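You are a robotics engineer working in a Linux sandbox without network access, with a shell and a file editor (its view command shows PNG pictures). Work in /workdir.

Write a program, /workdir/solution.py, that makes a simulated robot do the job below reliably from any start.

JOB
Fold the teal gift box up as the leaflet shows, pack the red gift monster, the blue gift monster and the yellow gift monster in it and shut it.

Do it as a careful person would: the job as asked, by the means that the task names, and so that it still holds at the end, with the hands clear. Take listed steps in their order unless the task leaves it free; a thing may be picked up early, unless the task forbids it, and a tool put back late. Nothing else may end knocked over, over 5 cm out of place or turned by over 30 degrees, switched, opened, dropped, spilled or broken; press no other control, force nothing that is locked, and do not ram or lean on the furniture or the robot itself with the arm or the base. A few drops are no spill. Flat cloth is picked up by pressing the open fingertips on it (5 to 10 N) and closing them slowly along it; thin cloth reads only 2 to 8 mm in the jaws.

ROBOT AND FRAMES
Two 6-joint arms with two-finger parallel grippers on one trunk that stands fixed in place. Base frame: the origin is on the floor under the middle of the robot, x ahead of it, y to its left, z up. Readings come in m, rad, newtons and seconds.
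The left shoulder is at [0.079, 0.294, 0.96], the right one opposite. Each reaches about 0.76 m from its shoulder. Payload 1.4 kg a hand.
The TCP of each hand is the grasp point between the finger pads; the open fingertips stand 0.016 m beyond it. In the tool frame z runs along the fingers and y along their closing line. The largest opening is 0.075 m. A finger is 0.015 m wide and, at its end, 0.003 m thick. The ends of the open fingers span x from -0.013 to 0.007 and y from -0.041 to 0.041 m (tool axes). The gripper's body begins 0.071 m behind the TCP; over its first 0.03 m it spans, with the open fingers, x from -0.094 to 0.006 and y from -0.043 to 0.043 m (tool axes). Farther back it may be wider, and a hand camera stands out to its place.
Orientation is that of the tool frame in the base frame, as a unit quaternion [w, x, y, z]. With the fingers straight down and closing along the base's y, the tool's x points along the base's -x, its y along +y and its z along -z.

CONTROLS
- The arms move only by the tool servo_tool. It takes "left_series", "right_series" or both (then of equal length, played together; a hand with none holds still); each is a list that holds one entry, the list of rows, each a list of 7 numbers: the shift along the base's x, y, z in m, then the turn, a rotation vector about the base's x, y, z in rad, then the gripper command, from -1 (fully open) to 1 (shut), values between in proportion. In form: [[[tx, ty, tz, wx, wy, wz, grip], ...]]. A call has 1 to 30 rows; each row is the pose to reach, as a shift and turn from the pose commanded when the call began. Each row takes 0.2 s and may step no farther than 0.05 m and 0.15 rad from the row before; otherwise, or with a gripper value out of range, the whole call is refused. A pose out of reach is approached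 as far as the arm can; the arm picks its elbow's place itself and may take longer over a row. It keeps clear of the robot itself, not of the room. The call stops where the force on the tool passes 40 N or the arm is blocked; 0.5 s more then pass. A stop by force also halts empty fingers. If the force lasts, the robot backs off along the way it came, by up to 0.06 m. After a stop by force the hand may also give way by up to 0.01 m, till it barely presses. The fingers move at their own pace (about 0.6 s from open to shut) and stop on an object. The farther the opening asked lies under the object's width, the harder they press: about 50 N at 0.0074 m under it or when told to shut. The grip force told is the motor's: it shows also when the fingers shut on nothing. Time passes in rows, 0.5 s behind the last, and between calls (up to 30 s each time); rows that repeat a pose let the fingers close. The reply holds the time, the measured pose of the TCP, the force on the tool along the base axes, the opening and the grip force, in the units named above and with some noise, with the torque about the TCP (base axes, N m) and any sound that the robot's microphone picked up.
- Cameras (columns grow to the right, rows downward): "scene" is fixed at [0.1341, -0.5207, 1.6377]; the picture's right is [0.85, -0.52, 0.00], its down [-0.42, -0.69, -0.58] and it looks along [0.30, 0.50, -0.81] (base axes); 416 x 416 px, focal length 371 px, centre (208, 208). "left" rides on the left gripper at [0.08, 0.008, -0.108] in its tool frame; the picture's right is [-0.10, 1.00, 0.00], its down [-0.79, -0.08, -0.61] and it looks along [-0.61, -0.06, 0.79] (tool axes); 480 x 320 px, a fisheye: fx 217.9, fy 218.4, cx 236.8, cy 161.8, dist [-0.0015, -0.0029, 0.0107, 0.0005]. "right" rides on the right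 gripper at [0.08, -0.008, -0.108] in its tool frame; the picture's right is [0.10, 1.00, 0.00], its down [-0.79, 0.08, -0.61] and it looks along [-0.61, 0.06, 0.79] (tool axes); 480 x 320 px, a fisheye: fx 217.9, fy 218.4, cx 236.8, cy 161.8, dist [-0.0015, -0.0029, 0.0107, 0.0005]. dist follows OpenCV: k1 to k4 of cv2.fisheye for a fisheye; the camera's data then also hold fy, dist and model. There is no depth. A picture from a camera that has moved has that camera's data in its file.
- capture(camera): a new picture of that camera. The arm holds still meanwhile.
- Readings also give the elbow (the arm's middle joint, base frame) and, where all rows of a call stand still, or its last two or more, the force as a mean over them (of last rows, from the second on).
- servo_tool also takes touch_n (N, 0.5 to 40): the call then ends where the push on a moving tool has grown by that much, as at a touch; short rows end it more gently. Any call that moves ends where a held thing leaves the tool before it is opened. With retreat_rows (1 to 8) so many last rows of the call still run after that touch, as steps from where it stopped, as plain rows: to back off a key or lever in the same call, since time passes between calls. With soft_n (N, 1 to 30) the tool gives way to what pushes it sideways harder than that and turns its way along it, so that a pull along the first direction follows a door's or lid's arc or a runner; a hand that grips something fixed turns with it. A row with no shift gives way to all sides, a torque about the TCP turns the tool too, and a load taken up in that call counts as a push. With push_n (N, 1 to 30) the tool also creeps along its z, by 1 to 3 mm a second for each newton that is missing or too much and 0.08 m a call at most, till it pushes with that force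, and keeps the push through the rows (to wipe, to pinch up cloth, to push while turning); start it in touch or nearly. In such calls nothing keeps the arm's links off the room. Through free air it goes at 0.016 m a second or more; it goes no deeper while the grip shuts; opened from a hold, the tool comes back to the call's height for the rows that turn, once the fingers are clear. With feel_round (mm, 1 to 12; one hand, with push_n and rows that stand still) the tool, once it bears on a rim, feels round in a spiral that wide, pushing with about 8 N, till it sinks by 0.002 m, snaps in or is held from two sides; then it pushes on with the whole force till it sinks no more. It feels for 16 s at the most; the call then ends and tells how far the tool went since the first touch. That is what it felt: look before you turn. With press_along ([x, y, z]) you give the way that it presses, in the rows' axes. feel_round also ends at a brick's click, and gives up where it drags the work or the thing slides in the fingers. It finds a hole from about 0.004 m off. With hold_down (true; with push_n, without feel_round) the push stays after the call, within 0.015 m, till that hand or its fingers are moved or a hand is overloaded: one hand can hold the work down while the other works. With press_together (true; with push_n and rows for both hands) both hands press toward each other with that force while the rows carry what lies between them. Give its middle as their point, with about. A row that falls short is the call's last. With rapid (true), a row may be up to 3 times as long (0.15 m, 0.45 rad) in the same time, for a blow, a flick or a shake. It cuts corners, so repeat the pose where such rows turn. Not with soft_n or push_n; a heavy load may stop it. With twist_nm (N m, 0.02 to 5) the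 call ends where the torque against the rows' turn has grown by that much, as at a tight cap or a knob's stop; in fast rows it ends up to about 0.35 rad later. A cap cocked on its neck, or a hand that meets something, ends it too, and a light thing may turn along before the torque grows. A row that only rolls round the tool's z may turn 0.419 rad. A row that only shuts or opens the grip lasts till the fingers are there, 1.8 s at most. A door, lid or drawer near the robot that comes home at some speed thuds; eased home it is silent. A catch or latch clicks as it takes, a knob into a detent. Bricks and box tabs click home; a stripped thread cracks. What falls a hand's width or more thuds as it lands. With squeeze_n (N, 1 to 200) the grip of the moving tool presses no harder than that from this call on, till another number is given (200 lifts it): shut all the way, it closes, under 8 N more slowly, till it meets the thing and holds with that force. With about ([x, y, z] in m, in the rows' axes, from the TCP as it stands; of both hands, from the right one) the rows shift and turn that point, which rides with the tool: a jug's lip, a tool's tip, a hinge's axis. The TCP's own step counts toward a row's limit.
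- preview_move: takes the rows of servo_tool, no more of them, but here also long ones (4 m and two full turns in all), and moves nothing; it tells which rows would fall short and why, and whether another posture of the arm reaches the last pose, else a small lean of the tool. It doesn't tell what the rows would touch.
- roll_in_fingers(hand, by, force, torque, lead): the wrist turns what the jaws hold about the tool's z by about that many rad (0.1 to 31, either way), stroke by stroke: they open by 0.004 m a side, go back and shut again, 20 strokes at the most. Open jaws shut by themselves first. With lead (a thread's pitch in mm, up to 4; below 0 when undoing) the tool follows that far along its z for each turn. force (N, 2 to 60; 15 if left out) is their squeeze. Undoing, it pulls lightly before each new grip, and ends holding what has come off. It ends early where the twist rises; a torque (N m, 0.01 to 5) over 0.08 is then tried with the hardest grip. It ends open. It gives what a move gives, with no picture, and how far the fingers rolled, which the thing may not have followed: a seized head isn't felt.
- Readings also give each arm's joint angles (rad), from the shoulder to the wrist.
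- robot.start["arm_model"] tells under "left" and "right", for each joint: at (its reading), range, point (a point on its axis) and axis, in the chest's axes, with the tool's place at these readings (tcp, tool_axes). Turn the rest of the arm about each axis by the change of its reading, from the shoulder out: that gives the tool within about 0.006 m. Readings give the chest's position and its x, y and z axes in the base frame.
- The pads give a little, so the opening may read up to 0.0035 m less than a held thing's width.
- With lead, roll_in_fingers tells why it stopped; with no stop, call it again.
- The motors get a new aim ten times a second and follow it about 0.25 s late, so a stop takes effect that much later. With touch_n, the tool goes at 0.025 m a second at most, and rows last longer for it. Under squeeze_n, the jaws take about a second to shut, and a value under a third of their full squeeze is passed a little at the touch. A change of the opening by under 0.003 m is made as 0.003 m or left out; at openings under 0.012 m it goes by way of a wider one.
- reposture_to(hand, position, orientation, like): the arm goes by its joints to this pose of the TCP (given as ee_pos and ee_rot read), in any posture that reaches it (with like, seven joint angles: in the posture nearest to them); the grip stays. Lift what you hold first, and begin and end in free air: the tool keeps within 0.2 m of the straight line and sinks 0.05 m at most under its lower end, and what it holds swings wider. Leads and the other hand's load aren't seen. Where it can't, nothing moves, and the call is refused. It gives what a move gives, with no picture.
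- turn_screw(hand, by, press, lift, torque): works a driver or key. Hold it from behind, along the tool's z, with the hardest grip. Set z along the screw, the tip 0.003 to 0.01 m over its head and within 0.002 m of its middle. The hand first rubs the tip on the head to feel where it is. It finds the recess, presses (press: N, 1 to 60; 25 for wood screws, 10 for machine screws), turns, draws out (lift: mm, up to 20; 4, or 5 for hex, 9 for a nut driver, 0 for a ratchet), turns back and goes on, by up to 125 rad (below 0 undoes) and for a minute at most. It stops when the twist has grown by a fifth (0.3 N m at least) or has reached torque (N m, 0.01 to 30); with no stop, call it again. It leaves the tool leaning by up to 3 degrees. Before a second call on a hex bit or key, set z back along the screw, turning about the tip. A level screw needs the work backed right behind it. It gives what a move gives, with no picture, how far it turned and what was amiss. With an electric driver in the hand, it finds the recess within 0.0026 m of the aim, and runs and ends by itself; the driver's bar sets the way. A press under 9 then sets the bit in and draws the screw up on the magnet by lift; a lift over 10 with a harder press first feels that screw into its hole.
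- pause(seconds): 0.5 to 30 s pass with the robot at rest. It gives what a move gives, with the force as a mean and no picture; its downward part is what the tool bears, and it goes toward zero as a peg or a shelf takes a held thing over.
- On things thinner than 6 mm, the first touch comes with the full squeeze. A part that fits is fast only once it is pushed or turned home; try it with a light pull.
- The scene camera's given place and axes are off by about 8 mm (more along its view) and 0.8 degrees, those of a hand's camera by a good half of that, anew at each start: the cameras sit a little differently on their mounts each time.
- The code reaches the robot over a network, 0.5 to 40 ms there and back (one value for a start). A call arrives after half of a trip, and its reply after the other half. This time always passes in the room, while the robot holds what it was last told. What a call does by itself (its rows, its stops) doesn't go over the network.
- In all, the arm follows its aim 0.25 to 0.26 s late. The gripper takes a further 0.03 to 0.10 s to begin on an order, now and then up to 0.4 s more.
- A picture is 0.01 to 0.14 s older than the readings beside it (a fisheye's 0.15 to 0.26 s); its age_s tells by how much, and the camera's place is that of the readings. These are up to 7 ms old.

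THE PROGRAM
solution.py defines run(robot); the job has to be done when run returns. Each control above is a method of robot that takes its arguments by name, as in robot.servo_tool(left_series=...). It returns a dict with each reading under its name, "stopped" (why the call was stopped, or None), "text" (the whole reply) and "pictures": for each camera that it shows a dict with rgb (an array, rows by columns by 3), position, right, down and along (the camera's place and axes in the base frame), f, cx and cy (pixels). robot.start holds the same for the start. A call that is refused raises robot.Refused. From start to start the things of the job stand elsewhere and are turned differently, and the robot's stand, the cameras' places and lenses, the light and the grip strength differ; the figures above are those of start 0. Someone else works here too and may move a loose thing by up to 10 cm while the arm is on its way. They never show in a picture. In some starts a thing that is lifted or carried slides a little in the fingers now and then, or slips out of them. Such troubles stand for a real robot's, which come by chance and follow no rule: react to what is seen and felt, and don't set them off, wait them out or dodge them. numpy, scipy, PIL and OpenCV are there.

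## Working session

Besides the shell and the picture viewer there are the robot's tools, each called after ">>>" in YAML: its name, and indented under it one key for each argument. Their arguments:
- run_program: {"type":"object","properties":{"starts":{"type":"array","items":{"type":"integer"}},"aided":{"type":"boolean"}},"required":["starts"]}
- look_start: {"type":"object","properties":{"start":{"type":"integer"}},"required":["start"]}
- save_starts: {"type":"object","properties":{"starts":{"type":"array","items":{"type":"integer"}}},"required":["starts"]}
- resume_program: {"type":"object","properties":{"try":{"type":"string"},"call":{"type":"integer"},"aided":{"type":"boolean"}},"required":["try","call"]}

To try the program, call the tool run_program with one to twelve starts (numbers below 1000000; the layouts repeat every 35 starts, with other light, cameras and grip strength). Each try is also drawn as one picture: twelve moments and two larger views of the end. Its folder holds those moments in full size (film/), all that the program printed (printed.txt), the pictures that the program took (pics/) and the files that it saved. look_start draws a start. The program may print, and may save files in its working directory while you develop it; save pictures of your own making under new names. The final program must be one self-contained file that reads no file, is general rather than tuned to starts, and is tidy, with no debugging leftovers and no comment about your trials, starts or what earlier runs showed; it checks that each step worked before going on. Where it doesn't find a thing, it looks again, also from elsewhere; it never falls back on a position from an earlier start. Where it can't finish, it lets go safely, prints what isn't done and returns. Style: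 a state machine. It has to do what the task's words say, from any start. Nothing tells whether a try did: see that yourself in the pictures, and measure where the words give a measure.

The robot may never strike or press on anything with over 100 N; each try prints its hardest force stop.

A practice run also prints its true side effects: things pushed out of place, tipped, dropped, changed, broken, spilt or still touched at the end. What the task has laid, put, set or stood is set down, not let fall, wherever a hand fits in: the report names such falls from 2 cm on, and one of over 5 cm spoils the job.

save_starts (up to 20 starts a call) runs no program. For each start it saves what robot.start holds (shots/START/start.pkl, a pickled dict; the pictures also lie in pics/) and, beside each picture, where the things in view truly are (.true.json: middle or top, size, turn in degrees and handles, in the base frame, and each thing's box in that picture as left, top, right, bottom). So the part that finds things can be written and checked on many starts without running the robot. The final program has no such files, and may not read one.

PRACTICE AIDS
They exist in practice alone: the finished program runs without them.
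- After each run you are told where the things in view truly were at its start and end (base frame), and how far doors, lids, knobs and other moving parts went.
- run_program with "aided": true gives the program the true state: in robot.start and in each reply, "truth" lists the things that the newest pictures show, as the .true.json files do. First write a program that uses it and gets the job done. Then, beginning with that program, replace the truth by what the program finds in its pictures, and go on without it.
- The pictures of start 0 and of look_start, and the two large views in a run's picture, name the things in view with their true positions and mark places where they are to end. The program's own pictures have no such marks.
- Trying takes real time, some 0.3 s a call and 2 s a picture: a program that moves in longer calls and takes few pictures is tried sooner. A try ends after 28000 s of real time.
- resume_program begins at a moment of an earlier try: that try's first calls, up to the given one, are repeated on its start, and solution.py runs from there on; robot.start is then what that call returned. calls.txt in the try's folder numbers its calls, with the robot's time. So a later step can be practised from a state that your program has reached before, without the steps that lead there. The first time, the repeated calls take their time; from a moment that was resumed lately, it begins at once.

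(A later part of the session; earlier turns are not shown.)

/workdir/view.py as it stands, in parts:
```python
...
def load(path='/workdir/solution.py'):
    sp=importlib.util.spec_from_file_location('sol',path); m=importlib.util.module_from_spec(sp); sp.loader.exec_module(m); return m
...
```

```bash
cd /workdir; cat src/c_box.py src/f_table.py src/z_dev.py
```

```text
# ---------------------------------------------------------------- the box

# Box axes: origin under the base's middle, +x to the right, +y toward the lid.
# Each panel is given on the flat blank: parent, a point of its crease, the way from the crease outward, outline.
CARD = 3.0
MID = CARD / 2


def both_halves(half):
    return half + [(-x, y) for x, y in reversed(half)]


def blank_panels():
    panels = {
        "base": (None, None, None, both_halves([(89, -74), (89, 74)])),
        "front wall": ("base", (0, -74), (0, -1), both_halves([(90, -123.5), (90, -74)])),
        "wall top": ("front wall", (0, -123.5), (0, -1), both_halves([(86, -130), (86, -123.5)])),
        "inner wall": ("wall top", (0, -130), (0, -1),
                       both_halves([(33, -176), (33, -179), (66, -179), (66, -176), (83, -176), (85.5, -130)])),
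        "back wall": ("base", (0, 74), (0, 1), both_halves([(88.5, 74), (88.5, 123)])),
        "lid": ("back wall", (0, 123), (0, 1), both_halves([(84.5, 123), (84.5, 261)])),
        "lid flap": ("lid", (0, 261), (0, 1), both_halves([(79, 261), (68, 301)]))}
    right = {
        "side": ("base", (89, 0), (1, 0), [(89, -71), (138, -71), (138, 71), (89, 71)]),
        "front ear": ("side", (114, -71), (0, -1), [(92, -71), (92, -129), (126, -129), (136, -109), (136.5, -71)]),
        "back ear": ("side", (114, 71), (0, 1), [(92.5, 71), (136.5, 71), (136, 107), (126, 127), (92.5, 127)]),
        "lid wing": ("lid", (84.5, 190), (1, 0),
                     [(84.5, 129), (93, 132), (104, 142), (115, 156), (125.5, 175), (125.5, 238), (84.5, 254)])}
    for s, hand in (-1, "left "), (1, "right "):
        for name, (parent, pivot, out, outline) in right.items():
            panels[hand + name] = (hand + parent if parent == "side" else parent, (s * pivot[0], pivot[1]),
                                   (s * out[0], out[1]), [(s * x, y) for x, y in outline[::s]])
    return panels


PANELS = blank_panels()
CREASES = [name for name in PANELS if name != "base"]


def rim_points(outline):
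    """Points a few millimetres apart along an outline, and its direction there."""
    corners = np.c_[outline, np.full(len(outline), MID)]
    points, along = [], []
    for a, b in zip(corners, np.roll(corners, -1, 0)):
        n = int(norm(b - a) // 5) + 1
        points += list(a + (b - a) * (np.arange(n)[:, None] + 0.5) / n)
        along += [unit(b - a)] * n
    turn = np.sign(cv2.contourArea(np.float32(outline), True))
    return np.array(points), np.array(along) * turn


def lineage(name):
    return [] if name == "base" else lineage(PANELS[name][0]) + [name]


RIMS = [rim_points(panel[3]) for panel in PANELS.values()]
RIM_PANEL = np.concatenate([np.full(len(points), i) for i, (points, _) in enumerate(RIMS)])
MOVED_BY = np.array([[name in lineage(panel) for name in CREASES] for panel in PANELS])


MIDDLE_OF_BLANK, FRICTION_RADIUS = np.array([0, 55, 0]), 145


def blank_pushes():
    """The ways to push the flat blank with a fingertip, from its notches and edges. For each: where the tip comes down,
    where it meets the card, and the blank's places as the tip goes on in even steps."""
    nooks = [(92, -135, 135, 45), (104, 135, 205, 50), (86, 263, 222, 30), (132, 205, 180, 0), (20, -183, 90, 0), (50, -185, 90, 0),
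             (15, 307, 270, 0), (45, 307, 270, 0), *((144, y, 180, 0) for y in (-85, -30, 15, 55, 90))]
    pushes = []
    for (x, y, inward, cone), s in product(nooks, (-1, 1)):
        tip = np.array([s * x, y, 0])
        for angle in np.unique(inward + cone * np.linspace(-1, 1, 5)):
            arm, shift = tip - MIDDLE_OF_BLANK, np.array([s * cos(angle), sin(angle), 0])
            spin = np.cross(arm, shift) / FRICTION_RADIUS ** 2
            step = (shift - np.cross(spin, MIDDLE_OF_BLANK) + np.degrees(spin)) / norm(shift + np.cross(spin, arm))
            places = list(accumulate([5 * step] * 63, placed, initial=np.zeros(3)))
            pushes.append((tip - 22 * np.array([s * cos(inward), sin(inward), 0]), tip, places[::3]))
    return map(np.array, zip(*pushes))


LANDINGS, CONTACTS, PUSHED = blank_pushes()


class Box:
    """The box's place on the table and the angle of each crease."""

    def __init__(self, x, y, yaw, angles=None):
        self.place = np.array([x, y, wrap(yaw)], float)
        self.angles = {name: 0.0 for name in CREASES} | (angles or {})
        self.frame = on_table(*self.place)
        self.frames = {"base": self.frame}

    def bent(self, angles):
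        return Box(*self.place, self.angles | angles)

    def moved(self, place):
        return Box(*place, self.angles)

    def panel(self, name, angle=None):
        """The frame that takes points of the flat blank to where this panel has them."""
        if angle is None:
            if name not in self.frames:
                self.frames[name] = self.panel(name, self.angles[name])
            return self.frames[name]
        parent, pivot, out, _ = PANELS[name]
        return self.panel(parent).turned(rot(out[1] * angle, -out[0] * angle), np.array([*pivot, MID]))

    def rim(self):
        """Points along all panels' edges."""
        return np.vstack([self.panel(name)(points) for name, (points, _) in zip(PANELS, RIMS)])

    def rim_axes(self):
        """At each of those points, the edge's direction and the panel's normal."""
        along = np.vstack([along @ self.panel(name).R.T for name, (_, along) in zip(PANELS, RIMS)])
        return along, np.array([self.panel(name).R[:, 2] for name in PANELS])[RIM_PANEL]

    def hinges(self):
        """A point on each crease and its axis."""
        creases = [(self.panel(parent), pivot, out) for parent, pivot, out, _ in map(PANELS.get, CREASES)]
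        return np.array([(F((*pivot, MID)), F.R @ (out[1], -out[0], 0)) for F, pivot, out in creases]).transpose(1, 0, 2)


# ---------------------------------------------------------------- the table and what lies on it

CELL = 5
XS, YS = np.arange(100, 1000, CELL), np.arange(-500, 950, CELL)
CELLS = np.stack(np.meshgrid(XS, YS, [TABLE], indexing="ij"), -1)[:, :, 0]
TRAY = np.array([125, 55])    # half its length and width


def beyond_tray(tray, points):
    """How far these points lie outside a tray at this place."""
    out = np.abs((points[..., :2] - tray[:2]) @ rot(z=tray[2])[:2, :2]) - TRAY
    return norm(out.clip(0)) + out.max(-1).clip(None, 0)


class Table:
    """The table's front edge, the wall at its left end, the foot of the leaflet, and the place of the tray."""

    def __init__(self, pictures, box):
        votes, steps = np.zeros(CELLS.shape[:2], np.float32), []
        for picture in pictures:
            uv = picture.project(CELLS)
            bare = at_pixels(picture.bare(), uv)
            votes += bare
            light = np.log(at_pixels(picture.rgb.sum(-1), uv) + 60)
            seen = (bare[3:] & bare[2:-1])[:, np.abs(YS - 100) < 350]
            step = (np.abs(light[2:-1] - light[:-3]) > 0.12)[:, np.abs(YS - 100) < 350]
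            steps.append([(step & seen).sum(1), seen.sum(1)])
        votes = cv2.medianBlur(votes, 3)
        rim = box.rim()
        covered = np.zeros(votes.shape, np.uint8)
        for i in range(len(PANELS)):
            cv2.fillPoly(covered, [np.int32((rim[RIM_PANEL == i, 1::-1] - (YS[0], XS[0])) / CELL + 0.5)], 1)
        free = np.maximum((votes / (0.6 * cv2.dilate(votes, disc(14)) + 1)).clip(0, 1), cv2.dilate(covered, disc(1)))
        self.tray = self.find_tray(free)
        stepped, seen = np.sum(steps, 0)
        edges = XS[1:-2][(stepped > 0.45 * seen + 20) & (XS[1:-2] < rim[:, 0].min() + 15)]
        self.edge = max(edges, default=XS[0])
        self.wall = YS[(free[np.abs(XS - 500) < 100].mean(0) > 0.5) & (YS > 0)].max()
        if self.tray is not None:
            free[beyond_tray(self.tray, CELLS) < 40] = 1
        blocked = (free[:, np.abs(YS - 150) < 200] < 0.5).mean(1) > 0.15
        self.leaflet = min(XS[blocked & (XS > 650)], default=XS[-1])

    @staticmethod
    def find_tray(free):
        """The oblong of the tray's size that is least like the table, with table all round it."""
        patch = np.stack(np.meshgrid(*[np.arange(-32, 33) * CELL] * 2, [TABLE], indexing="ij"), -1)[:, :, 0]
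        within = (np.abs(CELLS[..., 0] - 430) < 250) & (np.abs(CELLS[..., 1] + 130) < 280)
        found = []
        for yaw in np.arange(-90, 90, 3):
            out = beyond_tray((0, 0, yaw), patch)
            inside, around = out < -2, (out > 2) & (out < 22)
            score = cv2.filter2D(free, -1, around / around.sum() - inside / inside.sum()) * within
            found.append((score.max(), *CELLS.reshape(-1, 3)[score.argmax(), :2], yaw))
        score, *place = max(found)
        return np.array(place) if score > 0.25 else None

    def gaps(self, box, places):
        """The room that the box has at each of these places: to the tray, the wall, the leaflet, the robot and the table's edge."""
        corners = cv2.convexHull(np.float32(box.frame.local(box.rim())[:, :2]))[:, 0]
        corners = np.linspace(corners, np.roll(corners, 1, 0), 200).transpose(1, 0, 2).reshape(-1, 2)
        corners = corners[np.unique(np.cumsum(norm(np.diff(corners, axis=0))) // 30, return_index=True)[1]]
        points = placed(places[..., None, :], np.c_[corners, 0 * corners[:, 0]])
        x, y = points[..., 0], points[..., 1]
        return beyond_tray(self.tray, points).min(-1), self.wall - y.max(-1), self.leaflet - x.max(-1), x.min(-1) / 3 - 20, (x.mean(-1) - self.edge) / 3

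    def crowding(self, box, places, on_the_way=False):
        """How much the box lacks in room at each of these places; on its way it needs no more than it has now."""
        had = self.gaps(box, box.place) if on_the_way else [25] * 5
        return sum(((25 - gap).clip(0) ** 2 - max(0, 25 - now) ** 2).clip(0) for gap, now in zip(self.gaps(box, places), had))

    def pushes(self, box, goal, shoulders):
        """The first pushes of the best series that bring the flat blank to its goal: each push's number, and its number of steps."""
        places, costs, firsts, found = box.place[None], np.zeros(1), None, []
        for margin in 0, 25, 25, 25, 25:
            ahead = placed(places[:, None, None], PUSHED)
            tips = placed(ahead, CONTACTS[:, None])
            tips[:, :, 0] = placed(places[:, None], LANDINGS)
            x, y, _ = np.moveaxis(tips, -1, 0)
            room = np.min([x - max(225, self.edge + 15), self.leaflet - 50 - x, self.wall - np.interp(x, (250, 550), (200, 95)) - y,
                           beyond_tray(self.tray, tips) - 25], 0)
            able = np.any([np.cumprod(np.minimum(room, 235 - np.abs(norm(tips[..., :2] - at) - 410)) > margin, 2) for at in shoulders], 0)
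            toll = np.full(able.shape, 1e9)
            toll[able] = 2 + self.crowding(box, ahead[able], True) / 10
            toll[:, :, 0] = 50
            cost = costs[:, None, None] + toll.cumsum(2)
            off = np.c_[placed(ahead, MIDDLE_OF_BLANK).reshape(-1, 3) - placed(goal, MIDDLE_OF_BLANK)]
            off[:, 2] = 2.5 * wrap(off[:, 2])
            score = cost.ravel() + 3 * norm(off)
            score[::PUSHED.shape[1]] = 1e9
            best = score.argsort()[:5000]
            best = best[np.sort(np.unique(off[best] // 25, axis=0, return_index=True)[1])[:150]]
            node, push, steps = np.unravel_index(best, able.shape)
            firsts = np.c_[push, steps] if firsts is None else firsts[node]
            places, costs = ahead[node, push, steps], cost[node, push, steps]
            found += zip(score[best], *firsts.T)
        self.best = min(found)  # dev
        return list(dict.fromkeys((push, steps) for score, push, steps in sorted(found) if score < 1e8))

    def route(self, box, goal):
        """Places along which the box can be dragged to its goal, turning on the way where there is room."""
        first, last, routes = placed(box.place, MIDDLE_OF_BLANK), placed(goal, MIDDLE_OF_BLANK), []
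        vias = [(first + last)[:2] / 2] + [(x, y) for x in range(340, 600, 30) for y in range(100, 480, 40)]
        turn = wrap(last[2] - first[2])
        for a, b in (0, 1), (0.5, 0.5), (0, 0.6), (0.4, 1), (0.2, 0.8):
            knots = np.array([[first, (*via, first[2] + a * turn), (*via, first[2] + b * turn), (*last[:2], first[2] + turn)] for via in vias])
            places = placed(np.concatenate([np.linspace(knots[:, i], knots[:, i + 1], 9, axis=1)[:, 1:] for i in range(3)], 1), -MIDDLE_OF_BLANK)
            lengths = norm(np.diff(knots, axis=1) * (1, 1, 2)).repeat(8, 1) / 8
            costs = ((self.crowding(box, places, True) + 30) * lengths).sum(1)
            routes.append((costs.min(), places[costs.argmin()]))
        places = min(routes, key=lambda route: route[0])[1]
        gone = np.r_[0, np.cumsum(norm(np.diff(np.vstack([box.place, places]), axis=0) * (1, 1, 3)) + 1e-6)]
        marks = np.linspace(0, gone[-1], int(gone[-1] / 20) + 3)
        return np.array([np.interp(marks, gone, column) for column in np.vstack([box.place, places]).T]).T

    def holds(self, points):
        x, y = points[..., 0], points[..., 1]
        return (x > self.edge) & (x < self.leaflet - 20) & (y < self.wall) & (y > self.tray[1] - 250)

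    def overhang(self, box, panel):
        return self.edge - box.rim()[RIM_PANEL == list(PANELS).index(panel), 0].min()

    def in_the_way(self, hand, joints, margin):
        """Whether an arm comes too near the wall or the leaflet, or passes over the table or the tray's load by less than `margin`."""
        x, y, z = hand.T - [[0], [0], [TABLE]]
        over_tray = self.tray is not None and np.any(z - margin < np.interp(beyond_tray(self.tray, hand), (-18, 0, 10, 11), (46, 22, 14, -99)))
        low = margin > 0 and z.min() < margin + 15 or joints[:, 2].min() < TABLE + 60
        return over_tray or low or max(y.max() + 30, joints[:, 1].max() + 100) > self.wall or np.any(x - 0.25 * z > self.leaflet - 15)


# ---------------------------------------------------------------- development harness
import glob, os, pickle, sys, traceback
np.set_printoptions(precision=3, suppress=True, linewidth=220)
AB = {n: ''.join(w[0] for w in n.split()).upper() if ' ' in n else n.upper() for n in CREASES}


class Tap:
    """Counts and logs calls, and keeps the truth."""
    def __init__(s, robot):
        s.robot = robot; s.Refused = robot.Refused; s.start = robot.start; s.n = 0; s.truth = {}; s.log = []; s.looks = []; s.job = None; s.tag = ''
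        s.last = robot.start; s.note(robot.start)
    def note(s, r):
        for t in r.get('truth') or []:
            n = t['name'].replace('teal gift box', '').strip()
            if n == 'gift monster': n += str(sum(k.startswith(n) and v['n'] == s.n for k, v in s.truth.items()))
            s.truth[n] = dict(t, n=s.n)
    def __getattr__(s, name):
        if name.startswith('__'): raise AttributeError(name)
        def call(**k):
            r = getattr(s.robot, name)(**k); s.n += 1; s.note(r)
            if 'left_ee_pos' in r: s.last = r
            odd = {x: r[x] for x in r if not x.startswith(('left_', 'right_', 'chest', 'left joints', 'right joints')) and x not in ('stopped', 'text', 'time', 'pictures', 'truth', 'taken', 'stops so far')}
            if r['stopped'] or odd: print('   ODD', s.n, str(r['stopped'] or odd)[:150])
            arms = {a.name: dict(goal=a.goal.copy(), sent=a.sent_q.copy(), offset=a.offset.copy(), reach=a.reach.copy(), push=a.push.copy(), sense=a.sense.copy()) for a in s.job.arms} if s.job else {}
            s.log.append(dict(n=s.n, call=name, tag=s.tag, r={x: v for x, v in s.last.items() if x not in ('pictures', 'truth', 'arm_model')}, pics=r.get('pictures'), truth=dict(s.truth), arms=arms))
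            return r
        return call
    def box(s):
        t = s.truth['']
        return Box(t['centre'][0] * 1000, t['centre'][1] * 1000, t['yaw'], {n: s.truth[n]['now'] for n in CREASES if n in s.truth})
    def state(s):
        if '' not in s.truth: return ''
        b = s.truth['']
        return f"box {np.round(np.array(b['centre'])*1000).astype(int)} {b['yaw']:.0f} t{b['tilt']}{'' if b['n']==s.n else '?'} " + ' '.join(f"{AB[n]}={s.truth[n]['now']:.0f}{'' if s.truth[n]['n']==s.n else '?'}" for n in CREASES if n in s.truth and abs(s.truth[n]['now']) > 1.6)


def rep(job, tag, *arms, F=None):
    t = job.robot; F = F or job.box.frame; out = []
    for a in arms:
        f = a.force(a.sent_q - a.q - a.sense * a.friction(a.q))
        r = lambda v: ' '.join(f'{x:.0f}' for x in v)
        out.append(f"{a.name[0].upper()} tip({r(F.local(a.pose()((0,0,16))))}) err({r(-a.error() @ F.R)}) F({r(f @ F.R)}) g{a.opening:.1f}")
    print(f'{t.n:3d} {tag}:', ' '.join(out), '|', t.state())


def note(job, tag, box, pictures):
    t = job.robot
    t.looks.append(dict(n=t.n, tag=tag, box=(box.place, box.angles), before=(job.box.place, job.box.angles), hoped=(job.hoped.place, job.hoped.angles), loose=set(job.loose),
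                        cams=[(p.eye.name, p.camera.R, p.camera.p) for p in pictures]))
    if tag == 'calibrated':
        for e in job.eyes: print('   ', np.round(e.error * np.repeat([1e3, 1, 1e3], [6, 3, 3]), 1))
        print('    chi', [[round(p.chi) for p in ps] for b, ps in job.sightings])
    if '' not in t.truth: return print(f'{t.n:3d} {tag.upper()}', box.place, round(getattr(box, 'right', 0)), round(getattr(box, 'wrong', 0)), ' '.join(f'{AB[n]}={a:.0f}' for n, a in box.angles.items() if abs(a) > 3))
    T = t.box()
    bad = ' '.join(f"{AB[n]}:{box.angles[n]:.0f}/{T.angles[n]:.0f}" for n in CREASES if n in t.truth and t.truth[n]['n'] > t.n - 3 and abs(box.angles[n] - T.angles[n]) > 4)
    print(f'{t.n:3d} {tag.upper()}', np.round(wrap(box.place - T.place), 1), round(getattr(box, 'right', 0)), round(getattr(box, 'wrong', 0)), bad, '|', t.state() if tag == 'look' else '')


def note_monsters(job):
    t = job.robot
    if job.box.angles['lid flap'] < 30: return
    M = [np.array(v['centre']) * 1000 for k, v in t.truth.items() if k.startswith('gift monster') and v['n'] > t.n - 2]
    print(f'{t.n:3d} MON', *[f'{c[0]}{job.box.frame.local(p)[:2].round().astype(int).tolist()}' for c, p in job.monsters.items()], sorted(job.packed), '|', *[t.box().frame.local(m).round().astype(int).tolist() for m in M])


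def run(robot):
    import time
    sys.stdout = open('out.txt', 'w', buffering=1); t0 = time.time()
    tap = Tap(robot); st = int(os.getcwd().split('start')[-1].split('_')[0])
    if robot.start.get('time', 0) > 0:
        best = None
        for f in sorted(glob.glob(f'/workdir/runs/*start{st}/ck_*.pkl')):
            d = abs(float(f.split('_')[-1][:-4]) - robot.start['time'])
            if best is None or d <= best[0] + 1e-6: best = d, f
        print('resume', best)
        job, state, tap.n, truth = load_obj(best[1]); tap.truth = truth | tap.truth; job.robot = tap
        state = NEXT or state
    else:
        job, state = Job(tap), ("survey",)
    tap.job = job; job.st = st; tries = {}; job.tries = getattr(job, 'tries', Counter())
    if isinstance(job.stage, np.ndarray): job.stage = stage_of(job.todo())
    try:
        while state[0] not in ('done', 'give_up') and state[0] not in STOP:
            key = tap.tag = ' '.join(str(x) for x in state); tries[key] = tries.get(key, 0) + 1
            if state[0] != 'inspect':
                print(f'== {key} after call {tap.n} t={tap.last.get("time")}')
                if tries[key] > TRIES + 8 * (state[0] in ('push', 'drag')): break
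            state = job.advance(state)
            if job.tries['inspect',] > 1: break
            if not job.sightings or KEEP:
                job.robot = None; save_obj((job, state, tap.n, tap.truth), f'ck_{tap.n}_{tap.last["time"]:.2f}.pkl'); job.robot = tap
        print(f'== END {state} after call {tap.n} t={tap.last.get("time")} real={time.time() - t0:.0f} cpu={time.process_time():.0f}', tap.state())
    except Exception:
        print(traceback.format_exc()[-700:]); print(tap.n, tap.state())
    finally:
        pickle.dump(tap.log, open('log.pkl', 'wb')); pickle.dump(tap.looks, open('looks.pkl', 'wb'))


TRIES, KEEP, STOP, NEXT = 3, False, (), None


class _P(pickle.Pickler):
    def persistent_id(s, o): return o.__name__ if isinstance(o, type) and globals().get(o.__name__) is o and o.__name__ != 'Rotation' else None
class _U(pickle.Unpickler):
    def persistent_load(s, n): return globals()[n]
def save_obj(o, f):
    with open(f, 'wb') as h: _P(h).dump(o)
def load_obj(f): return _U(open(f, 'rb')).load()
```

```bash
cd /workdir; cat src/e_eyes.py; cat ed.py s.sh st.sh; ls runs | tail -20; ls tmp | head -100
```

```text
# ---------------------------------------------------------------- the cameras

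BACKLASH = np.array([5, 2, 0.7, 1.5, 1.5, 1.8]) * 1e-3    # radians
WIDE = 20, 14, 10, 10, 7, 5, 3.5, 2.5, 1.7, 1.2, 0.9, 0.7, 0.7    # pixels by which a fit reaches out, round by round
MIDDLE, NARROW = WIDE[3:], WIDE[5:]
TIPS = np.array([(6.8, -39, 14), (6.8, 39, 14)])    # the open fingers' ends as the hand's camera sees them


class Eye:
    """A camera with its errors: those of the joints that carry it, then that of its seat."""

    def __init__(self, name, arm=None):
        self.name, self.arm, self.error = name, arm, np.zeros(12)
        self.spread = np.repeat([0.025, 4, 0.009] if arm else [1, 8, 0.014], [6, 3, 3])

    def picture(self, reply, arms):
        picture, arm = Picture(reply["pictures"][self.name]), self.arm
        picture.eye = self
        if arm:
            picture.joints = arm.q - BACKLASH * np.clip((arm.sent_q - arm.q) / 0.012, -1, 1)
            picture.given, picture.open = arm.chain.pose(arm.q).inverse() @ picture.given, arm.opening > OPEN - 1
        self.place(picture)
        picture.sort([hand.pose()(part) for hand in arms for part in hand_parts(hand.opening)[1:]])
        return picture

    def place(self, picture):
        """Sets where the picture was truly taken from; gives how that changes with the errors."""
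        tool, points, axes = self.arm.chain.links(picture.joints + self.error[:6]) if self.arm else (WORLD, *np.zeros((2, 6, 3)))
        picture.camera = camera = (tool @ picture.given).nudged(self.error[6:])
        return np.c_[np.c_[np.cross(axes, camera.p - points) @ camera.R, axes @ camera.R].T, np.eye(6)]

    def fingertips(self, pictures):
        """What the fingertips in its pictures say of the camera's seat: a firmness, and the pull against it."""
        pictures = [picture for picture in pictures if picture.eye is self and self.arm and picture.open]
        H, pull = np.zeros((6, 6)), np.zeros(6)
        for tip in pictures[0].given.nudged(self.error[6:]).local(TIPS) if pictures else ():
            rays = [ray for picture in pictures for ray in picture.wedge_point(tip)]
            if len(rays) > 1:
                ray = unit(np.median(rays, 0))
                across, J = (EYE - np.outer(ray, ray)) / 0.6 ** 2, np.c_[-EYE, np.cross(EYE, tip)]
                H, pull = H + J.T @ across @ J, pull + J.T @ across @ tip
        return H, pull


def slack_of(shift=0.01, turn=0.01, bend=0.01, loose=()):
    """How far a box's place and creases may be off."""
    return np.r_[shift, shift, turn, [25 if name in loose else bend for name in CREASES]]


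def calibrate(eyes, sightings):
    """Finds the cameras' errors from pairs of the flat blank and pictures of it, and puts the blanks right.
    The blank is taken to have stayed from one sighting to the next unless the pictures say otherwise."""
    n, ties = 12 * len(eyes), np.full(len(sightings) - 1, 1e-3)
    noise = np.diag(np.repeat([0.5, 0.002], 3) ** 2)
    x = np.r_[np.ravel([eye.error for eye in eyes]), np.ravel([box.place for box, _ in sightings])]
    prior = np.r_[np.ravel([eye.spread ** -2 for eye in eyes]), np.zeros(len(x) - n)]
    for shake, scales in ((8, 3), WIDE), ((2, 0.7), NARROW):
        seen, seats = [], [eye.error[6:] for eye in eyes]
        tips = [eye.fingertips([p for _, pictures in sightings for p in pictures if scales is NARROW]) for eye in eyes]
        for k, (box, pictures) in enumerate(sightings):
            _, cameras, firmness = fit_box(box, pictures, slack_of(), shake, scales)
            seen += [(k, picture, box.frame.inverse() @ camera, np.linalg.solve(np.eye(6) + firm @ noise, firm))
                     for picture, camera, firm in zip(pictures, cameras, firmness)]
        for turn in range(15):
            H, pull = np.diag(prior + 1e-6), prior * x
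            for k, picture, camera, firm in seen:
                own, at = 12 * eyes.index(picture.eye), n + 3 * k
                J, B = np.zeros((6, len(x))), on_table(*x[at:at + 3])
                J[:, own:own + 12], C = picture.eye.place(picture), B @ camera
                J[:3, at:at + 2], J[:, at + 2] = -C.R[:2].T, -np.radians(np.r_[np.cross(EYE[2], C.p - B.p) @ C.R, C.R[2]])
                off = C.twist_to(picture.camera)
                picture.chi = off @ firm @ off
                weighted = J.T @ firm / (1 + off @ firm @ off / 25 * (turn > 1))
                H, pull = H + weighted @ J, pull + weighted @ off
            for k, (firm, off) in enumerate(tips):
                own = slice(12 * k + 6, 12 * k + 12)
                H[own, own] += firm
                pull[own] += off + firm @ (x[own] - seats[k])
            for k in range(len(ties)):
                J = np.zeros((3, len(x)))
                J[:, n + 3 * k:n + 3 * k + 6] = np.c_[-EYE, EYE]
                moved, scale = J @ x, np.array([1, 1, 9])
                moved[2] = wrap(moved[2])
                ties[k] = 9 / (0.01 + scale @ moved ** 2) if turn > 1 else 1e-3
                H, pull = H + ties[k] * (J.T * scale) @ J, pull + ties[k] * (J.T * scale) @ moved
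            x -= np.linalg.solve(H, pull)
            for eye, error in zip(eyes, x[:n].reshape(-1, 12)):
                eye.error = error.copy()
        for sighting, place in zip(sightings, x[n:].reshape(-1, 3)):
            sighting[0] = Box(*place)
            for picture in sighting[1]:
                picture.eye.place(picture)
    for eye in eyes:
        if eye.arm:
            eye.arm.offset = eye.error[:6]


def best_fit(guesses, pictures, slack, shake, scales):
    """The best of the boxes fitted from these guesses; `right` and `wrong` are the areas that speak for and against it."""
    fits = []
    for guess in guesses:
        box, cameras, _ = fit_box(guess, pictures, slack, shake, scales)
        rim = box.rim()
        box.right, box.wrong = sum(picture.misfit(rim, camera) for picture, camera in zip(pictures, cameras))
        fits.append(box)
    return max(fits, key=lambda box: box.right - 2 * box.wrong)


def scan_creases(box, pictures, names):
    """The box with these creases set, one after the other, to the angles that the pictures bear out best."""
    for name in sorted(names, key=CREASES.index):
        now = box.angles[name]
        box = max((box.bent({name: angle}) for angle in [now, *range(-50 if "ear" in name else 0, 111, 10)]),
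                  key=lambda other: sum(picture.agreement(other.rim()) for picture in pictures) - 0.4 * abs(other.angles[name] - now))
    return box


class Seer(Rig):
    """The robot with its cameras, and what it knows of the box."""

    LOOKOUTS = ((26, 6, 0), (-30, 10, 0)), ((15, 30, 40), (-45, 25, -30)), ((45, 15, -30), (-20, 25, 40))

    def __init__(self, robot):
        super().__init__(robot)
        self.eyes = [Eye("left", self.left), Eye("right", self.right), Eye("scene")]
        self.table, self.sightings, self.loose = None, [], set()
        self.monsters, self.packed = {}, set()
        self.box = self.hoped = Box(430, 150, 0)

    def capture(self, *arms, scene=False):
        return [eye.picture(self.robot.capture(camera=eye.name), self.arms) for eye in self.eyes if eye.arm in arms or scene and not eye.arm]

    def gaze(self, arm, target, tilt, pitch, roll=0, far=200, gap=OPEN):
        """A way-point from which this hand's camera looks at the target, more aslant if it must."""
        for more in 0, 10, -10, 20, -20, 30, 40, 50:
            R = aim(tilt, pitch + more, roll * (1 - abs(more) / 60), -90)
            way = Way(WORLD, target - R @ (-20, 0, far - 16), R, gap, slack=20, step=46, margin=25)
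            if arm.can([way]):
                return way
        raise Halt(f"the {arm.name} hand cannot look at {np.round(target)}")

    def sight_blank(self, pictures):
        """Finds the flat blank, with cameras that may not be calibrated yet."""
        how = pictures, slack_of(100, 30), (8, 3), WIDE
        box = best_fit([self.box], *how)
        if box.wrong > 0.015 * box.right or box.right < 4e4:
            box = best_fit([box] + search_box(Box(430, 150, 0), pictures, 228, 180), *how)
        self.note("sight", box, pictures)
        if box.wrong < 0.04 * box.right and box.right > 4e4:
            self.box = self.hoped = Box(*box.place)
            self.sightings.append([self.box, pictures])

    def expect(self, angles=None, place=None):
        """Notes what the coming step is meant to change."""
        self.hoped = self.box.bent(angles or {}).moved(self.box.place if place is None else place)
        self.loose = set(angles or ())

    def believe(self, box):
        self.box, self.hoped = box, box.bent({name: self.hoped.angles[name] for name in self.loose})

    def to_lookout(self, views):
        """Aims both hands' cameras at the box, and more at the panels that were worked on."""
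        rim = self.hoped.rim()
        middle = (rim.min(0) + rim.max(0)) / 4 + self.hoped.frame.p / 2
        if 0 < len(self.loose) < 4:
            middle += 0.7 * (rim[np.isin(RIM_PANEL, [list(PANELS).index(name) for name in self.loose])].mean(0) - middle) * (1, 0, 0)
        middle[1:] = min(middle[1], 290), max(TABLE + 20, rim[:, 2].max() - 70)
        self.move({arm: self.gaze(arm, middle - (0, 50 * arm.side, 0), *view) for arm, view in zip(self.arms, views)}, hold=3)

    def locate(self, pictures):
        """Finds the box's place and folds in these pictures; tells whether that worked."""
        how = slack_of(10, 4, 2.5, self.loose), (0.8, 0.2), MIDDLE
        box = best_fit([self.hoped, self.box], pictures, *how)
        if box.wrong > 150:
            box = best_fit([box, scan_creases(box, pictures, self.loose)], pictures, *how)
        if box.wrong > 0.015 * box.right + 400 or box.right < 2e4:
            more = pictures + self.capture(scene=True)
            guesses = [box] + [scan_creases(guess, more, self.loose) for guess in search_box(self.hoped, more, 156, 90)]
            box = best_fit(guesses, more, *how)
            box = best_fit([box, scan_creases(box, more, CREASES)], more, *how)
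        self.note("look", box, pictures)
        if box.wrong > 0.03 * box.right + 400 or box.right < 2e4:
            return False
        self.loose = set()
        self.believe(box)
        return True

    def spot_monsters(self, pictures):
        """Notes where the monsters show, each from the nearest camera."""
        for colour in COLOURS:
            seen = [(norm(at - picture.camera.p), *at) for picture in pictures for at in [picture.monster(colour, self.table)] if at is not None]
            if seen:
                self.monsters[colour] = np.array(min(seen)[1:])
                x, y, _ = self.box.frame.local(self.monsters[colour])
                self.packed = self.packed - {colour} | ({colour} if abs(x) < 57 and -36 < y < 70 else set())
        self.note_monsters()

    def look(self):
        """Finds the box anew, from other lookouts if need be."""
        for views in self.LOOKOUTS:
            self.resync()
            self.to_lookout(views)
            pictures = self.capture(*self.arms)
            if self.locate(pictures):
                return self.spot_monsters(pictures)
        raise Halt("the box cannot be made out")

    def ready(self, paths):
        """Goes to where the work begins, and makes sure that the box is still as it was; gives its frame."""
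        self.move(paths, hold=3)
        if not self.robot:
            return self.box.frame
        pictures = self.capture(*paths)
        box = best_fit([self.box], pictures, slack_of(2, 0.7, 1.5), (0.8, 0.2), NARROW)
        self.note("ready", box, pictures)
        if box.wrong > 0.04 * box.right + 400:
            raise Halt("the box is not as it was")
        self.believe(box)
        return box.frame
def sub(f,a,b,n=1):
    f='/workdir/src/'+f+'.py'; s=open(f).read(); assert s.count(a)>=1,(f,a); assert n!=1 or s.count(a)==1,(f,a,s.count(a)); open(f,'w').write(s.replace(a,b))
def cut(f,a,b,new):
    """Replace from the start of a up to (not including) b."""
    f='/workdir/src/'+f+'.py'; s=open(f).read(); assert s.count(a)==1,(a,s.count(a)); i=s.index(a); j=s.index(b,i+1) if b else len(s); open(f,'w').write(s[:i]+new+s[j:])
#!/bin/sh
# summary of a run: the chain of states, with halts
for d in /workdir/runs/$1*; do echo "#### $(basename $d)"; grep -E "^==|HALT|ODD|Error" $d/out.txt | grep -vE "ODD [0-9]+ stopped|HALT.*cut short \((left|right) hand out" | sed -E "s/the move was cut short \(stopped in //; s/the force on the tool passed its limit at/F/; s/\(the readings.*//; s/hand out of reach, approached as far as the arm can': .row [0-9]+//; s/\{'heard': 'click, click'\}/cc/; s/ \(hand on some.*//" | awk '/^== END/{print "\n" $0;next} /^==/{sub(/^== /,""); sub(/ after call /,"@"); sub(/ t=.*/,""); gsub(/ left/,"L"); gsub(/ right/,"R"); gsub(/ front/,"f"); gsub(/ back/,"b"); printf "%s ",$0; next} {sub(/^ +/,""); sub(/^(HALT|ODD) /,""); printf "[%s] ", substr($0,1,80)}' | sed 's/turn_ear/tE/g; s/fold_ear/fE/g; s/press_side/pS/g; s/raise_wing/rW/g; s/press_wing/pW/g; s/survey@0 //; s/raise_sides/sides/g; s/tip_forward/tip/g; s/front_wall/FW/g; s/back_wall/BW/g; s/lid_flap/LF/g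; s/pack //g; s/ real=.*box/ box/' | cut -c1-${2:-1500}; done
#!/bin/sh
# st.sh run_start 'state regex' 'angles to keep' : the lines of these states
awk "/^== /{n=0} /^== ($2)/{n=1} n==1" runs/$1/out.txt | grep -vE "^[0-9 ]+(READY|MON)" | python3 -c "
import sys,re
keep='$3'.split()
for l in sys.stdin:
    l=l.rstrip(); l=re.sub(r' ([A-Z]+)[=:]\S+',lambda m:m[0] if m[1] in keep else '',l); l=l.replace(' t0','').replace('after call ','@'); print(l[:${4:-170}])"
082_start7
083_start22
084_start0
084_start18
084_start26
084_start3
084_start7
084_start9
085_start0
085_start14
085_start18
085_start26
085_start31
085_start7
086_start37
086_start40
086_start43
086_start46
086_start53
086_start66
a.png
a.py
at.py
b.png
blank.npy
cal.py
chain.py
e1.py
e2.py
e3.py
e4.py
e5.py
e6.py
e_job_052.py
e_job_053.py
e_job_058.py
e_job_iwfirst.py
ear.py
ff.py
finger.py
fit0.py
fits.pkl
fric.py
fw.py
hand.py
k
kin.py
lag.py
last.py
layouts.py
lead.py
lead2.py
lead3.py
lk.py
m0.png
m1.png
m2.png
mo.py
mom.py
mont.py
mp.py
mt.py
outline.py
p.py
p0.txt
p1.txt
q.py
rb.py
re31.py
reach.py
rp.py
self.py
sy.py
t.py
t0.txt
t1.py
t1.txt
t2.py
t3.py
t4.py
tab.py
trunk.pkl
trunk.py
trunk2.py
trunk3.py
tw.py
v.py
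vis.py
why.py
x.py
```

```bash
cd /workdir; ./s.sh 086; cat tmp/t.py tmp/why.py tmp/ff.py
```

```text
#### 086_start37
push@19 push@28 push@37 push@46 push@55 study@64 sides@79 pSL@102 pSR@117 tELf@130 drag@140 fELf@149 fELb@161 tERf@173 fERf@183 fERb@195 tip@207 FW@216 drag@254 FW@263 [276 cc] drag@281 rWL@290 pWL@302 rWR@313 pWR@325 drag@336 BW@345 LF@354 red@363 [366 neither hand can get at it] red@369 [372 neither hand can get at it] red@375 [378 neither hand can get at it] red@381 
== END ('pack', 'red') after call 381 t=615.1 box [410  61 741] -10 t0 FW=90 WT=77 IW=102 BW=31 LF=60 LS=92 LFE=90 LBE=90 LLW=94 RS=92? RFE=90? RBE=90? RLW=96
#### 086_start40
push@19 push@28 push@37 study@46 sides@58 pSL@81 pSR@95 tELf@109 fELf@119 fELb@132 tERf@144 drag@154 drag@163 drag@172 drag@181 drag@190 drag@199 fERf@208 fERb@221 drag@235 tip@244 FW@253 [271 cc] drag@276 rWL@285 pWL@297 drag@308 drag@317 drag@326 drag@335 
== END ('drag',) after call 335 t=572.3 box [335 115 742] -73 t0 FW=90 WT=83 IW=96 LS=92 LFE=90 LBE=91 LLW=94 RS=91 RFE=90? RBE=91
#### 086_start43
push@19 push@28 push@37 study@46 sides@58 pSL@81 pSR@95 tELf@110 fELf@120 fELb@132 tERf@145 fERf@155 fERb@168 drag@181 tip@190 FW@199 [217 cc] drag@222 rWL@231 pWL@243 rWR@254 pWR@266 drag@277 BW@287 LF@296 red@305 blue@327 yellow@349 [359 the right hand is empty] yellow@368 [379 the right hand is empty] yellow@387 [392 the yellow monster is not where it was] yellow@398 
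== END ('pack', 'yellow') after call 398 t=604.0 box [415  55 741] -12 t0 FW=89 WT=85 IW=94 BW=31 LF=61 LS=91 LFE=90 LBE=90 LLW=95 RS=91? RFE=90? RBE=90? RLW=94
#### 086_start46
study@19 sides@31 pSL@54 pSR@68 tELf@83 fELf@93 fELb@105 tERf@119 fERf@129 fERb@143 tip@156 FW@165 [182 cc] drag@187 rWL@196 pWL@208 [215 the right hand cannot reach [534. 102. 831.]] rWR@221 pWR@233 drag@244 BW@254 LF@263 red@272 [282 row 3 (right hand): the held thing left the tool; the commanded pose is now ] red@290 [300 the right hand is empty] [304 the right hand cannot look at [434.  50. 809.]] red@308 [318 the right hand is empty] [322 the right hand cannot look at [434.  49. 809.]] 
== END ('inspect',) after call 322 t=489.5 box [428  62 741] -8 t0 FW=89 WT=85 IW=94? BW=31 LF=60 LS=92? LFE=90? LBE=90 LLW=96 RS=92? RFE=90 RBE=90? RLW=95
#### 086_start53
push@19 push@28 study@37 sides@49 pSL@72 pSR@84 tELf@98 fELf@108 fELb@120 tERf@132 fERf@142 drag@155 fERb@164 fERb@181 [185 row 5 (right hand): F 40 N ] drag@193 fERb@202 drag@216 tip@225 FW@234 [245 row 3 (left hand): F 47 N ] drag@253 FW@262 [274 row 5 (left hand): F 44 N ] drag@282 FW@292 [302 {'left  (row 5: the arm would meet the other arm; short by 0.014 m and 0.035] [303 {'right  (row 1: the arm would meet the other arm; short by 0.036 m and 0.08] drag@310 FW@319 
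== END ('FW',) after call 319 t=521.3 box [381 174 742] -71 t0 FW=51 WT=30 IW=16 LS=82 LFE=89 LBE=91 RS=84 RFE=92 RBE=92
#### 086_start66
push@19 study@28 sides@43 pSL@66 pSR@79 tELf@93 fELf@103 fELb@116 tERf@130 fERf@140 fERb@153 tip@166 drag@175 FW@184 [202 cc] drag@207 rWL@216 pWL@228 drag@239 rWR@249 pWR@261 drag@272 BW@282 LF@291 red@300 [310 the right hand is empty] [314 the right hand cannot look at [417.  43. 802.]] [314 the right hand cannot look at [417.  43. 802.]] 
== END ('inspect',) after call 314 t=511.4 box [427  31 741] -2 t0 FW=90 WT=83 IW=96 BW=29? LF=61 LS=91? LFE=90? LBE=90? LLW=94 RS=92 RFE=90 RBE=91 RLW=95
import sys,time; sys.path.insert(0,'/workdir')
from dry import *
from collections import Counter
E9={f'{h} {e} ear':92 for h in ('left','right') for e in ('front','back')}|{'left side':88,'right side':88}
F9=E9|{'front wall':90,'wall top':82,'inner wall':97}; W9=F9|{'left lid wing':94,'right lid wing':94}
def mk(n,ang,lat):
    j=S.Job(Fake(n)); j.robot=None; j.table=j.left.table=j.right.table=table_of(n); j.latched=lat; j.tucked=frozenset((h,e) for h in ("left","right") for e in ("front","back") if ang); j.box=j.hoped=S.Box(400,150,-85,ang); j.to_lookout(j.LOOKOUTS[0]); return j
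if __name__=='__main__':
  for n in map(int,sys.argv[1:]):
    out=[]
    for ang,lat in (({},False),(E9,False),(F9,True),(F9|{'left lid wing':94},True),(W9,True)):
        j=mk(n,ang,lat); t=time.time(); S.WHY.clear()
        try: p=j.best_place().round().astype(int).tolist()
        except S.Halt: p=Counter((s,w[:30]) for s,w in S.WHY).most_common(3)
        out.append(f'{p} {time.time()-t:.0f}s')
    print(n,j.table.edge.__round__(),*out,flush=True)
"""why.py run/ck_N : why the next step is not workable where the box is"""
import sys,glob,numpy as np; sys.path.insert(0,'/workdir'); import solution as S
for a in sys.argv[1:]:
    job,state,n,truth=S.load_obj(glob.glob('/workdir/runs/'+a+'_*')[0]); S.WHY.clear(); st=job.todo()
    print(a,st,job.box.place.round(),job.goal,bool(job.rehearse(st)),[w for _,w in S.WHY])
import pickle,glob,re,numpy as np
for d in sorted(glob.glob('/workdir/runs/08[2-9]_*')):
    txt=open(d+'/out.txt').read()
    if '== pack' not in txt: continue
    log={e['n']:e for e in pickle.load(open(d+'/log.pkl','rb'))}
    out=[]
    for blk in txt.split('== ')[1:]:
        if blk.startswith('pack'):
            out.append(blk[5]+' '+' '.join(f"{log[int(n)]['r']['right_opening']*1000:.1f}/{log[int(n)]['r']['right_finger_force']:.0f}" for n in re.findall(r'(\d+) (?:taken|carried|put)',blk)))
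    print(d[-11:],' | '.join(out))
```

```bash
cd /workdir; cp -r src old/src_086; cat dry.py | head -60; sed -n 1,40p tmp/layouts.py; python3 - <<'E'
import json,glob
f=sorted(glob.glob('shots/*/pics/*scene*.true.json'))
print(len(f),f[:2])
d=json.load(open(f[0]))
for t in (d if isinstance(d,list) else d.get('things',d)):
    if 'monster' in t['name'] or 'tray' in t['name']: print(t)
E
sed -n '/def monster/,/^    def /p' src/d_sight.py
```

```text
"""Dry run of the whole machine: ideal arms, every step works."""
import sys,os,io,contextlib; sys.path[:0]=['/workdir','/workdir/tmp']
from view import *
from layouts import layout
from scipy.spatial import cKDTree
from functools import lru_cache
def skin(P,d=9):
    h=ConvexHull(P); out=[]
    for a,b,c in P[h.simplices]:
        n=int(max(S.norm(a-b),S.norm(a-c),S.norm(b-c))/d)+1
        out+=[a+(b-a)*i/n+(c-a)*j/n for i in range(n+1) for j in range(n+1-i)]
    out=np.array(out); return out[np.unique(np.round(out/6),axis=0,return_index=True)[1]]
@lru_cache(None)
def hand_pts(g): return np.vstack([skin(p) for p in hand_parts(g)])
def flat(poly):
    p=np.array(poly,np.float32); G=np.stack(np.meshgrid(*[np.linspace(a,b,int((b-a)/6)+2) for a,b in zip(p.min(0),p.max(0))]),-1).reshape(-1,2)
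    G=G[[cv2.pointPolygonTest(p,(float(x),float(y)),True)>-0.5 for x,y in G]]; return np.c_[G,np.full(len(G),1.5)]
FL={n:flat(p[3]) for n,p in S.PANELS.items()}
EDGE={0:335,7:325,9:155,15:180,23:240,26:110,33:240,6:250,17:250,27:250}
class Fake:
    Refused=Exception
    def __init__(s,n): s.start=start(n); s.frames=[]; s.rows=0; s.near={}
    def capture(s,**k): return {}
    def state(s): return ''
def table_of(n):
    l=layout(n); T=S.Table.__new__(S.Table); T.tray=np.r_[l['tray'].mean(0),l['yaw']+90]; T.edge=EDGE.get(n,min(190,S.Box(*l['box']).rim()[:,0].min()-5)); T.leaflet=T.edge+570; T.wall=l['tray'][:,1].max()+770
    return T
def dry(n,first=None,box=None,setup=None,until=None,check=True,jitter=(0,0,0)):
    f=Fake(n); job=S.Job(f); l=layout(n); f.job=job; job.box=job.hoped=box or S.Box(*l['box']); job.table=table_of(n); job.left.room=job.table.wall-110
    job.sightings=[] if first else [[job.box]]; f.transit=False; f.state='start'; job.clicks=2; f.M=l['M'].copy(); f.log=[]
    def near(k,d):
        if d<f.near.get(k,(1e9,))[0]: f.near[k]=(round(d),f.state,f.frames[-1][0] if f.frames else '')
    def send(rows):
        for a,p in rows[-1].items(): a.sent_q=p[0]; a.sent=a.chain.pose(p[0]); a.q=a.goal.copy(); a.before=a.q; a.opening=max(a.gap,2)
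        f.rows+=len(rows)+2.5; job.reply=f.start|dict(stopped=None,right_finger_force=12); return len(rows)
    def rep(tag,*a,**k): f.frames.append((tag,[(a.pose(),a.gap) for a in job.arms],job.box,[a.chain.links(a.q)[1][[1,2,3,4,5]] for a in job.arms],f.state))
    def plans(paths,old=job.plans):
        st=old(paths)
        if not check: return st
        tree=cKDTree(np.vstack([f.transit.panel(k)(p) for k,p in FL.items()])) if f.transit else None
        for i,step in enumerate(st):
            H=[(a.pose(step[a][0]),step[a][3]) if a in step else (a.pose(a.goal),a.gap) for a in job.arms]; P=[F(hand_pts(round(g/15)*15)) for F,g in H]
            if S.norm(H[0][0].p-H[1][0].p)<300: near('hands',cKDTree(P[0][::2]).query(P[1][::2],distance_upper_bound=60)[0].min())
            for a,p in zip(job.arms,P):
                if a not in step: continue
                if tree and i>0: near('box '+f.state.split()[0]+f.kind,tree.query(p,distance_upper_bound=40)[0].min())
                if not f.state.startswith('pack') and len(f.M): near('toy',(S.norm((np.abs(p[:,None]-f.M)-(15,15,8)).clip(0))-10).min())
                near('leaflet',job.table.leaflet-(p[:,0]-0.3*(p[:,2]-740)).max()); near('wall',job.table.wall-max(p[:,1].max(),a.chain.links(step[a][0])[1][:,1].max()+50))
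        return st
    def look():
        f.transit=job.hoped; f.kind='>'; job.to_lookout(job.LOOKOUTS[0]); f.transit=False; job.box=job.hoped; job.loose=set(); rep('look')
    def ready(paths):
        f.transit=job.box; f.kind='<'; job.move(paths); f.transit=False; rep('last'); return job.box.frame
    job.send,job.plans,job.rep,job.look,job.ready=send,plans,rep,look,ready
    job.capture=lambda *a,**k: []; job.sight_blank=lambda p: rep('sight'); S.calibrate=lambda *a: None; job.note=lambda *a: None
    for a in job.arms: a.observe=lambda l: None
    if setup: setup(job)
    state=first or ('inspect',)
    for _ in range(70):
        if state[0] in ('done',until): break
import sys; sys.path.insert(0,'/workdir')
from dev import *
WALL=[745,720,735,700,785,770,750,680,845,830,720,745,705,635,810,645,765,670,820,800,745,800,690,680,645,770,730,820,825,695,710,730,790,720,770]
def layout(s):
    T=truth(s); M=np.array([t['centre'] for k,t in T.items() if t['name']=='gift monster'])*1000
    yaw=[t['yaw'] for t in T.values() if t['name']=='gift monster'][0]; c=M.mean(0)[:2]; a=np.radians(yaw); u=np.array([np.cos(a),np.sin(a)]); v=np.array([-u[1],u[0]])
    b=T['teal gift box']
    return dict(tray=np.array([c+i*55*u+j*125*v for i,j in ((1,1),(1,-1),(-1,-1),(-1,1))]),yaw=yaw,box=(b['centre'][0]*1000,b['centre'][1]*1000,b['yaw']),M=M,wall=WALL[s])
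if __name__=='__main__':
  for s in range(35):
    l=layout(s); P=l['tray']; E=np.vstack([np.linspace(P[i],P[i-1],30) for i in range(4)])
    f=lambda x0: (E[abs(E[:,0]-x0)<110,1].max() if (abs(E[:,0]-x0)<110).any() else -300)+95
    print(s,'wall',l['wall'],'trayL',round(P[:,1].max()),'gap',round(l['wall']-P[:,1].max()),'ymin',[round(f(x)) for x in (360,420,470)],'box',np.round(l['box']).astype(int).tolist(),'far',round(np.hypot(l['M'][:,0]-60,l['M'][:,1]+300).max()))
55 ['shots/0/pics/000_scene.true.json', 'shots/1/pics/000_scene.true.json']
{'name': 'gift monster', 'centre': [0.586, -0.062, 0.76], 'size': [0.045, 0.048, 0.033], 'yaw': 111.0, 'tilt': 2, 'foot_top_z': [0.743, 0.778], 'box': [246, 202, 266, 218]}
{'name': 'gift monster', 'centre': [0.51, -0.091, 0.759], 'size': [0.045, 0.048, 0.03], 'yaw': 111.0, 'tilt': 3, 'foot_top_z': [0.743, 0.775], 'box': [230, 219, 251, 238]}
{'name': 'gift monster', 'centre': [0.436, -0.12, 0.76], 'size': [0.046, 0.048, 0.033], 'yaw': 111.0, 'tilt': 3, 'foot_top_z': [0.742, 0.778], 'box': [214, 239, 235, 258]}
    def monster(self, colour, table):
        """The middle of the monster of this colour, if it shows whole on the table; else None."""
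        balance = np.median(np.vstack([self.rgb[(self.wood > 0) & (self.rgb[..., 0] < 245)], WOOD]), 0)
        r, g, b = np.moveaxis(self.rgb * WOOD / WOOD[0] * balance[0] / balance, -1, 0)
        mask = {"red": (r > 1.7 * g + 8) & (b > 0.6 * g), "blue": (b > 1.45 * r + 8) & (b > 1.25 * g), "yellow": (b < 0.54 * g - 4) & (g > 0.71 * r)}
        uv = np.argwhere(cv2.morphologyEx(np.uint8(mask[colour]), cv2.MORPH_OPEN, disc(1)))[:, ::-1]
        points = self.on_level(uv, TABLE + MONSTER)
        cells = 3 * np.unique(np.rint(points[table.holds(points), :2] / 3), axis=0)
        if len(cells) < 50:
            return None
        middle = cells[cKDTree(cells).query_ball_point(cells, 30, return_length=True).argmax()]
        hull = cv2.moments(cv2.convexHull(np.float32(cells[norm(cells - middle) < 44])))
        middle = np.array([hull["m10"], hull["m01"], (TABLE + MONSTER) * hull["m00"]]) / (hull["m00"] + 1e-6)
        around = middle + [(32 * cos(a), 32 * sin(a), 0) for a in range(0, 360, 30)]
        return middle if 800 < hull["m00"] < 4500 and at_pixels(self.clear, self.project(around)).all() else None

    def drawn(self, local):
```

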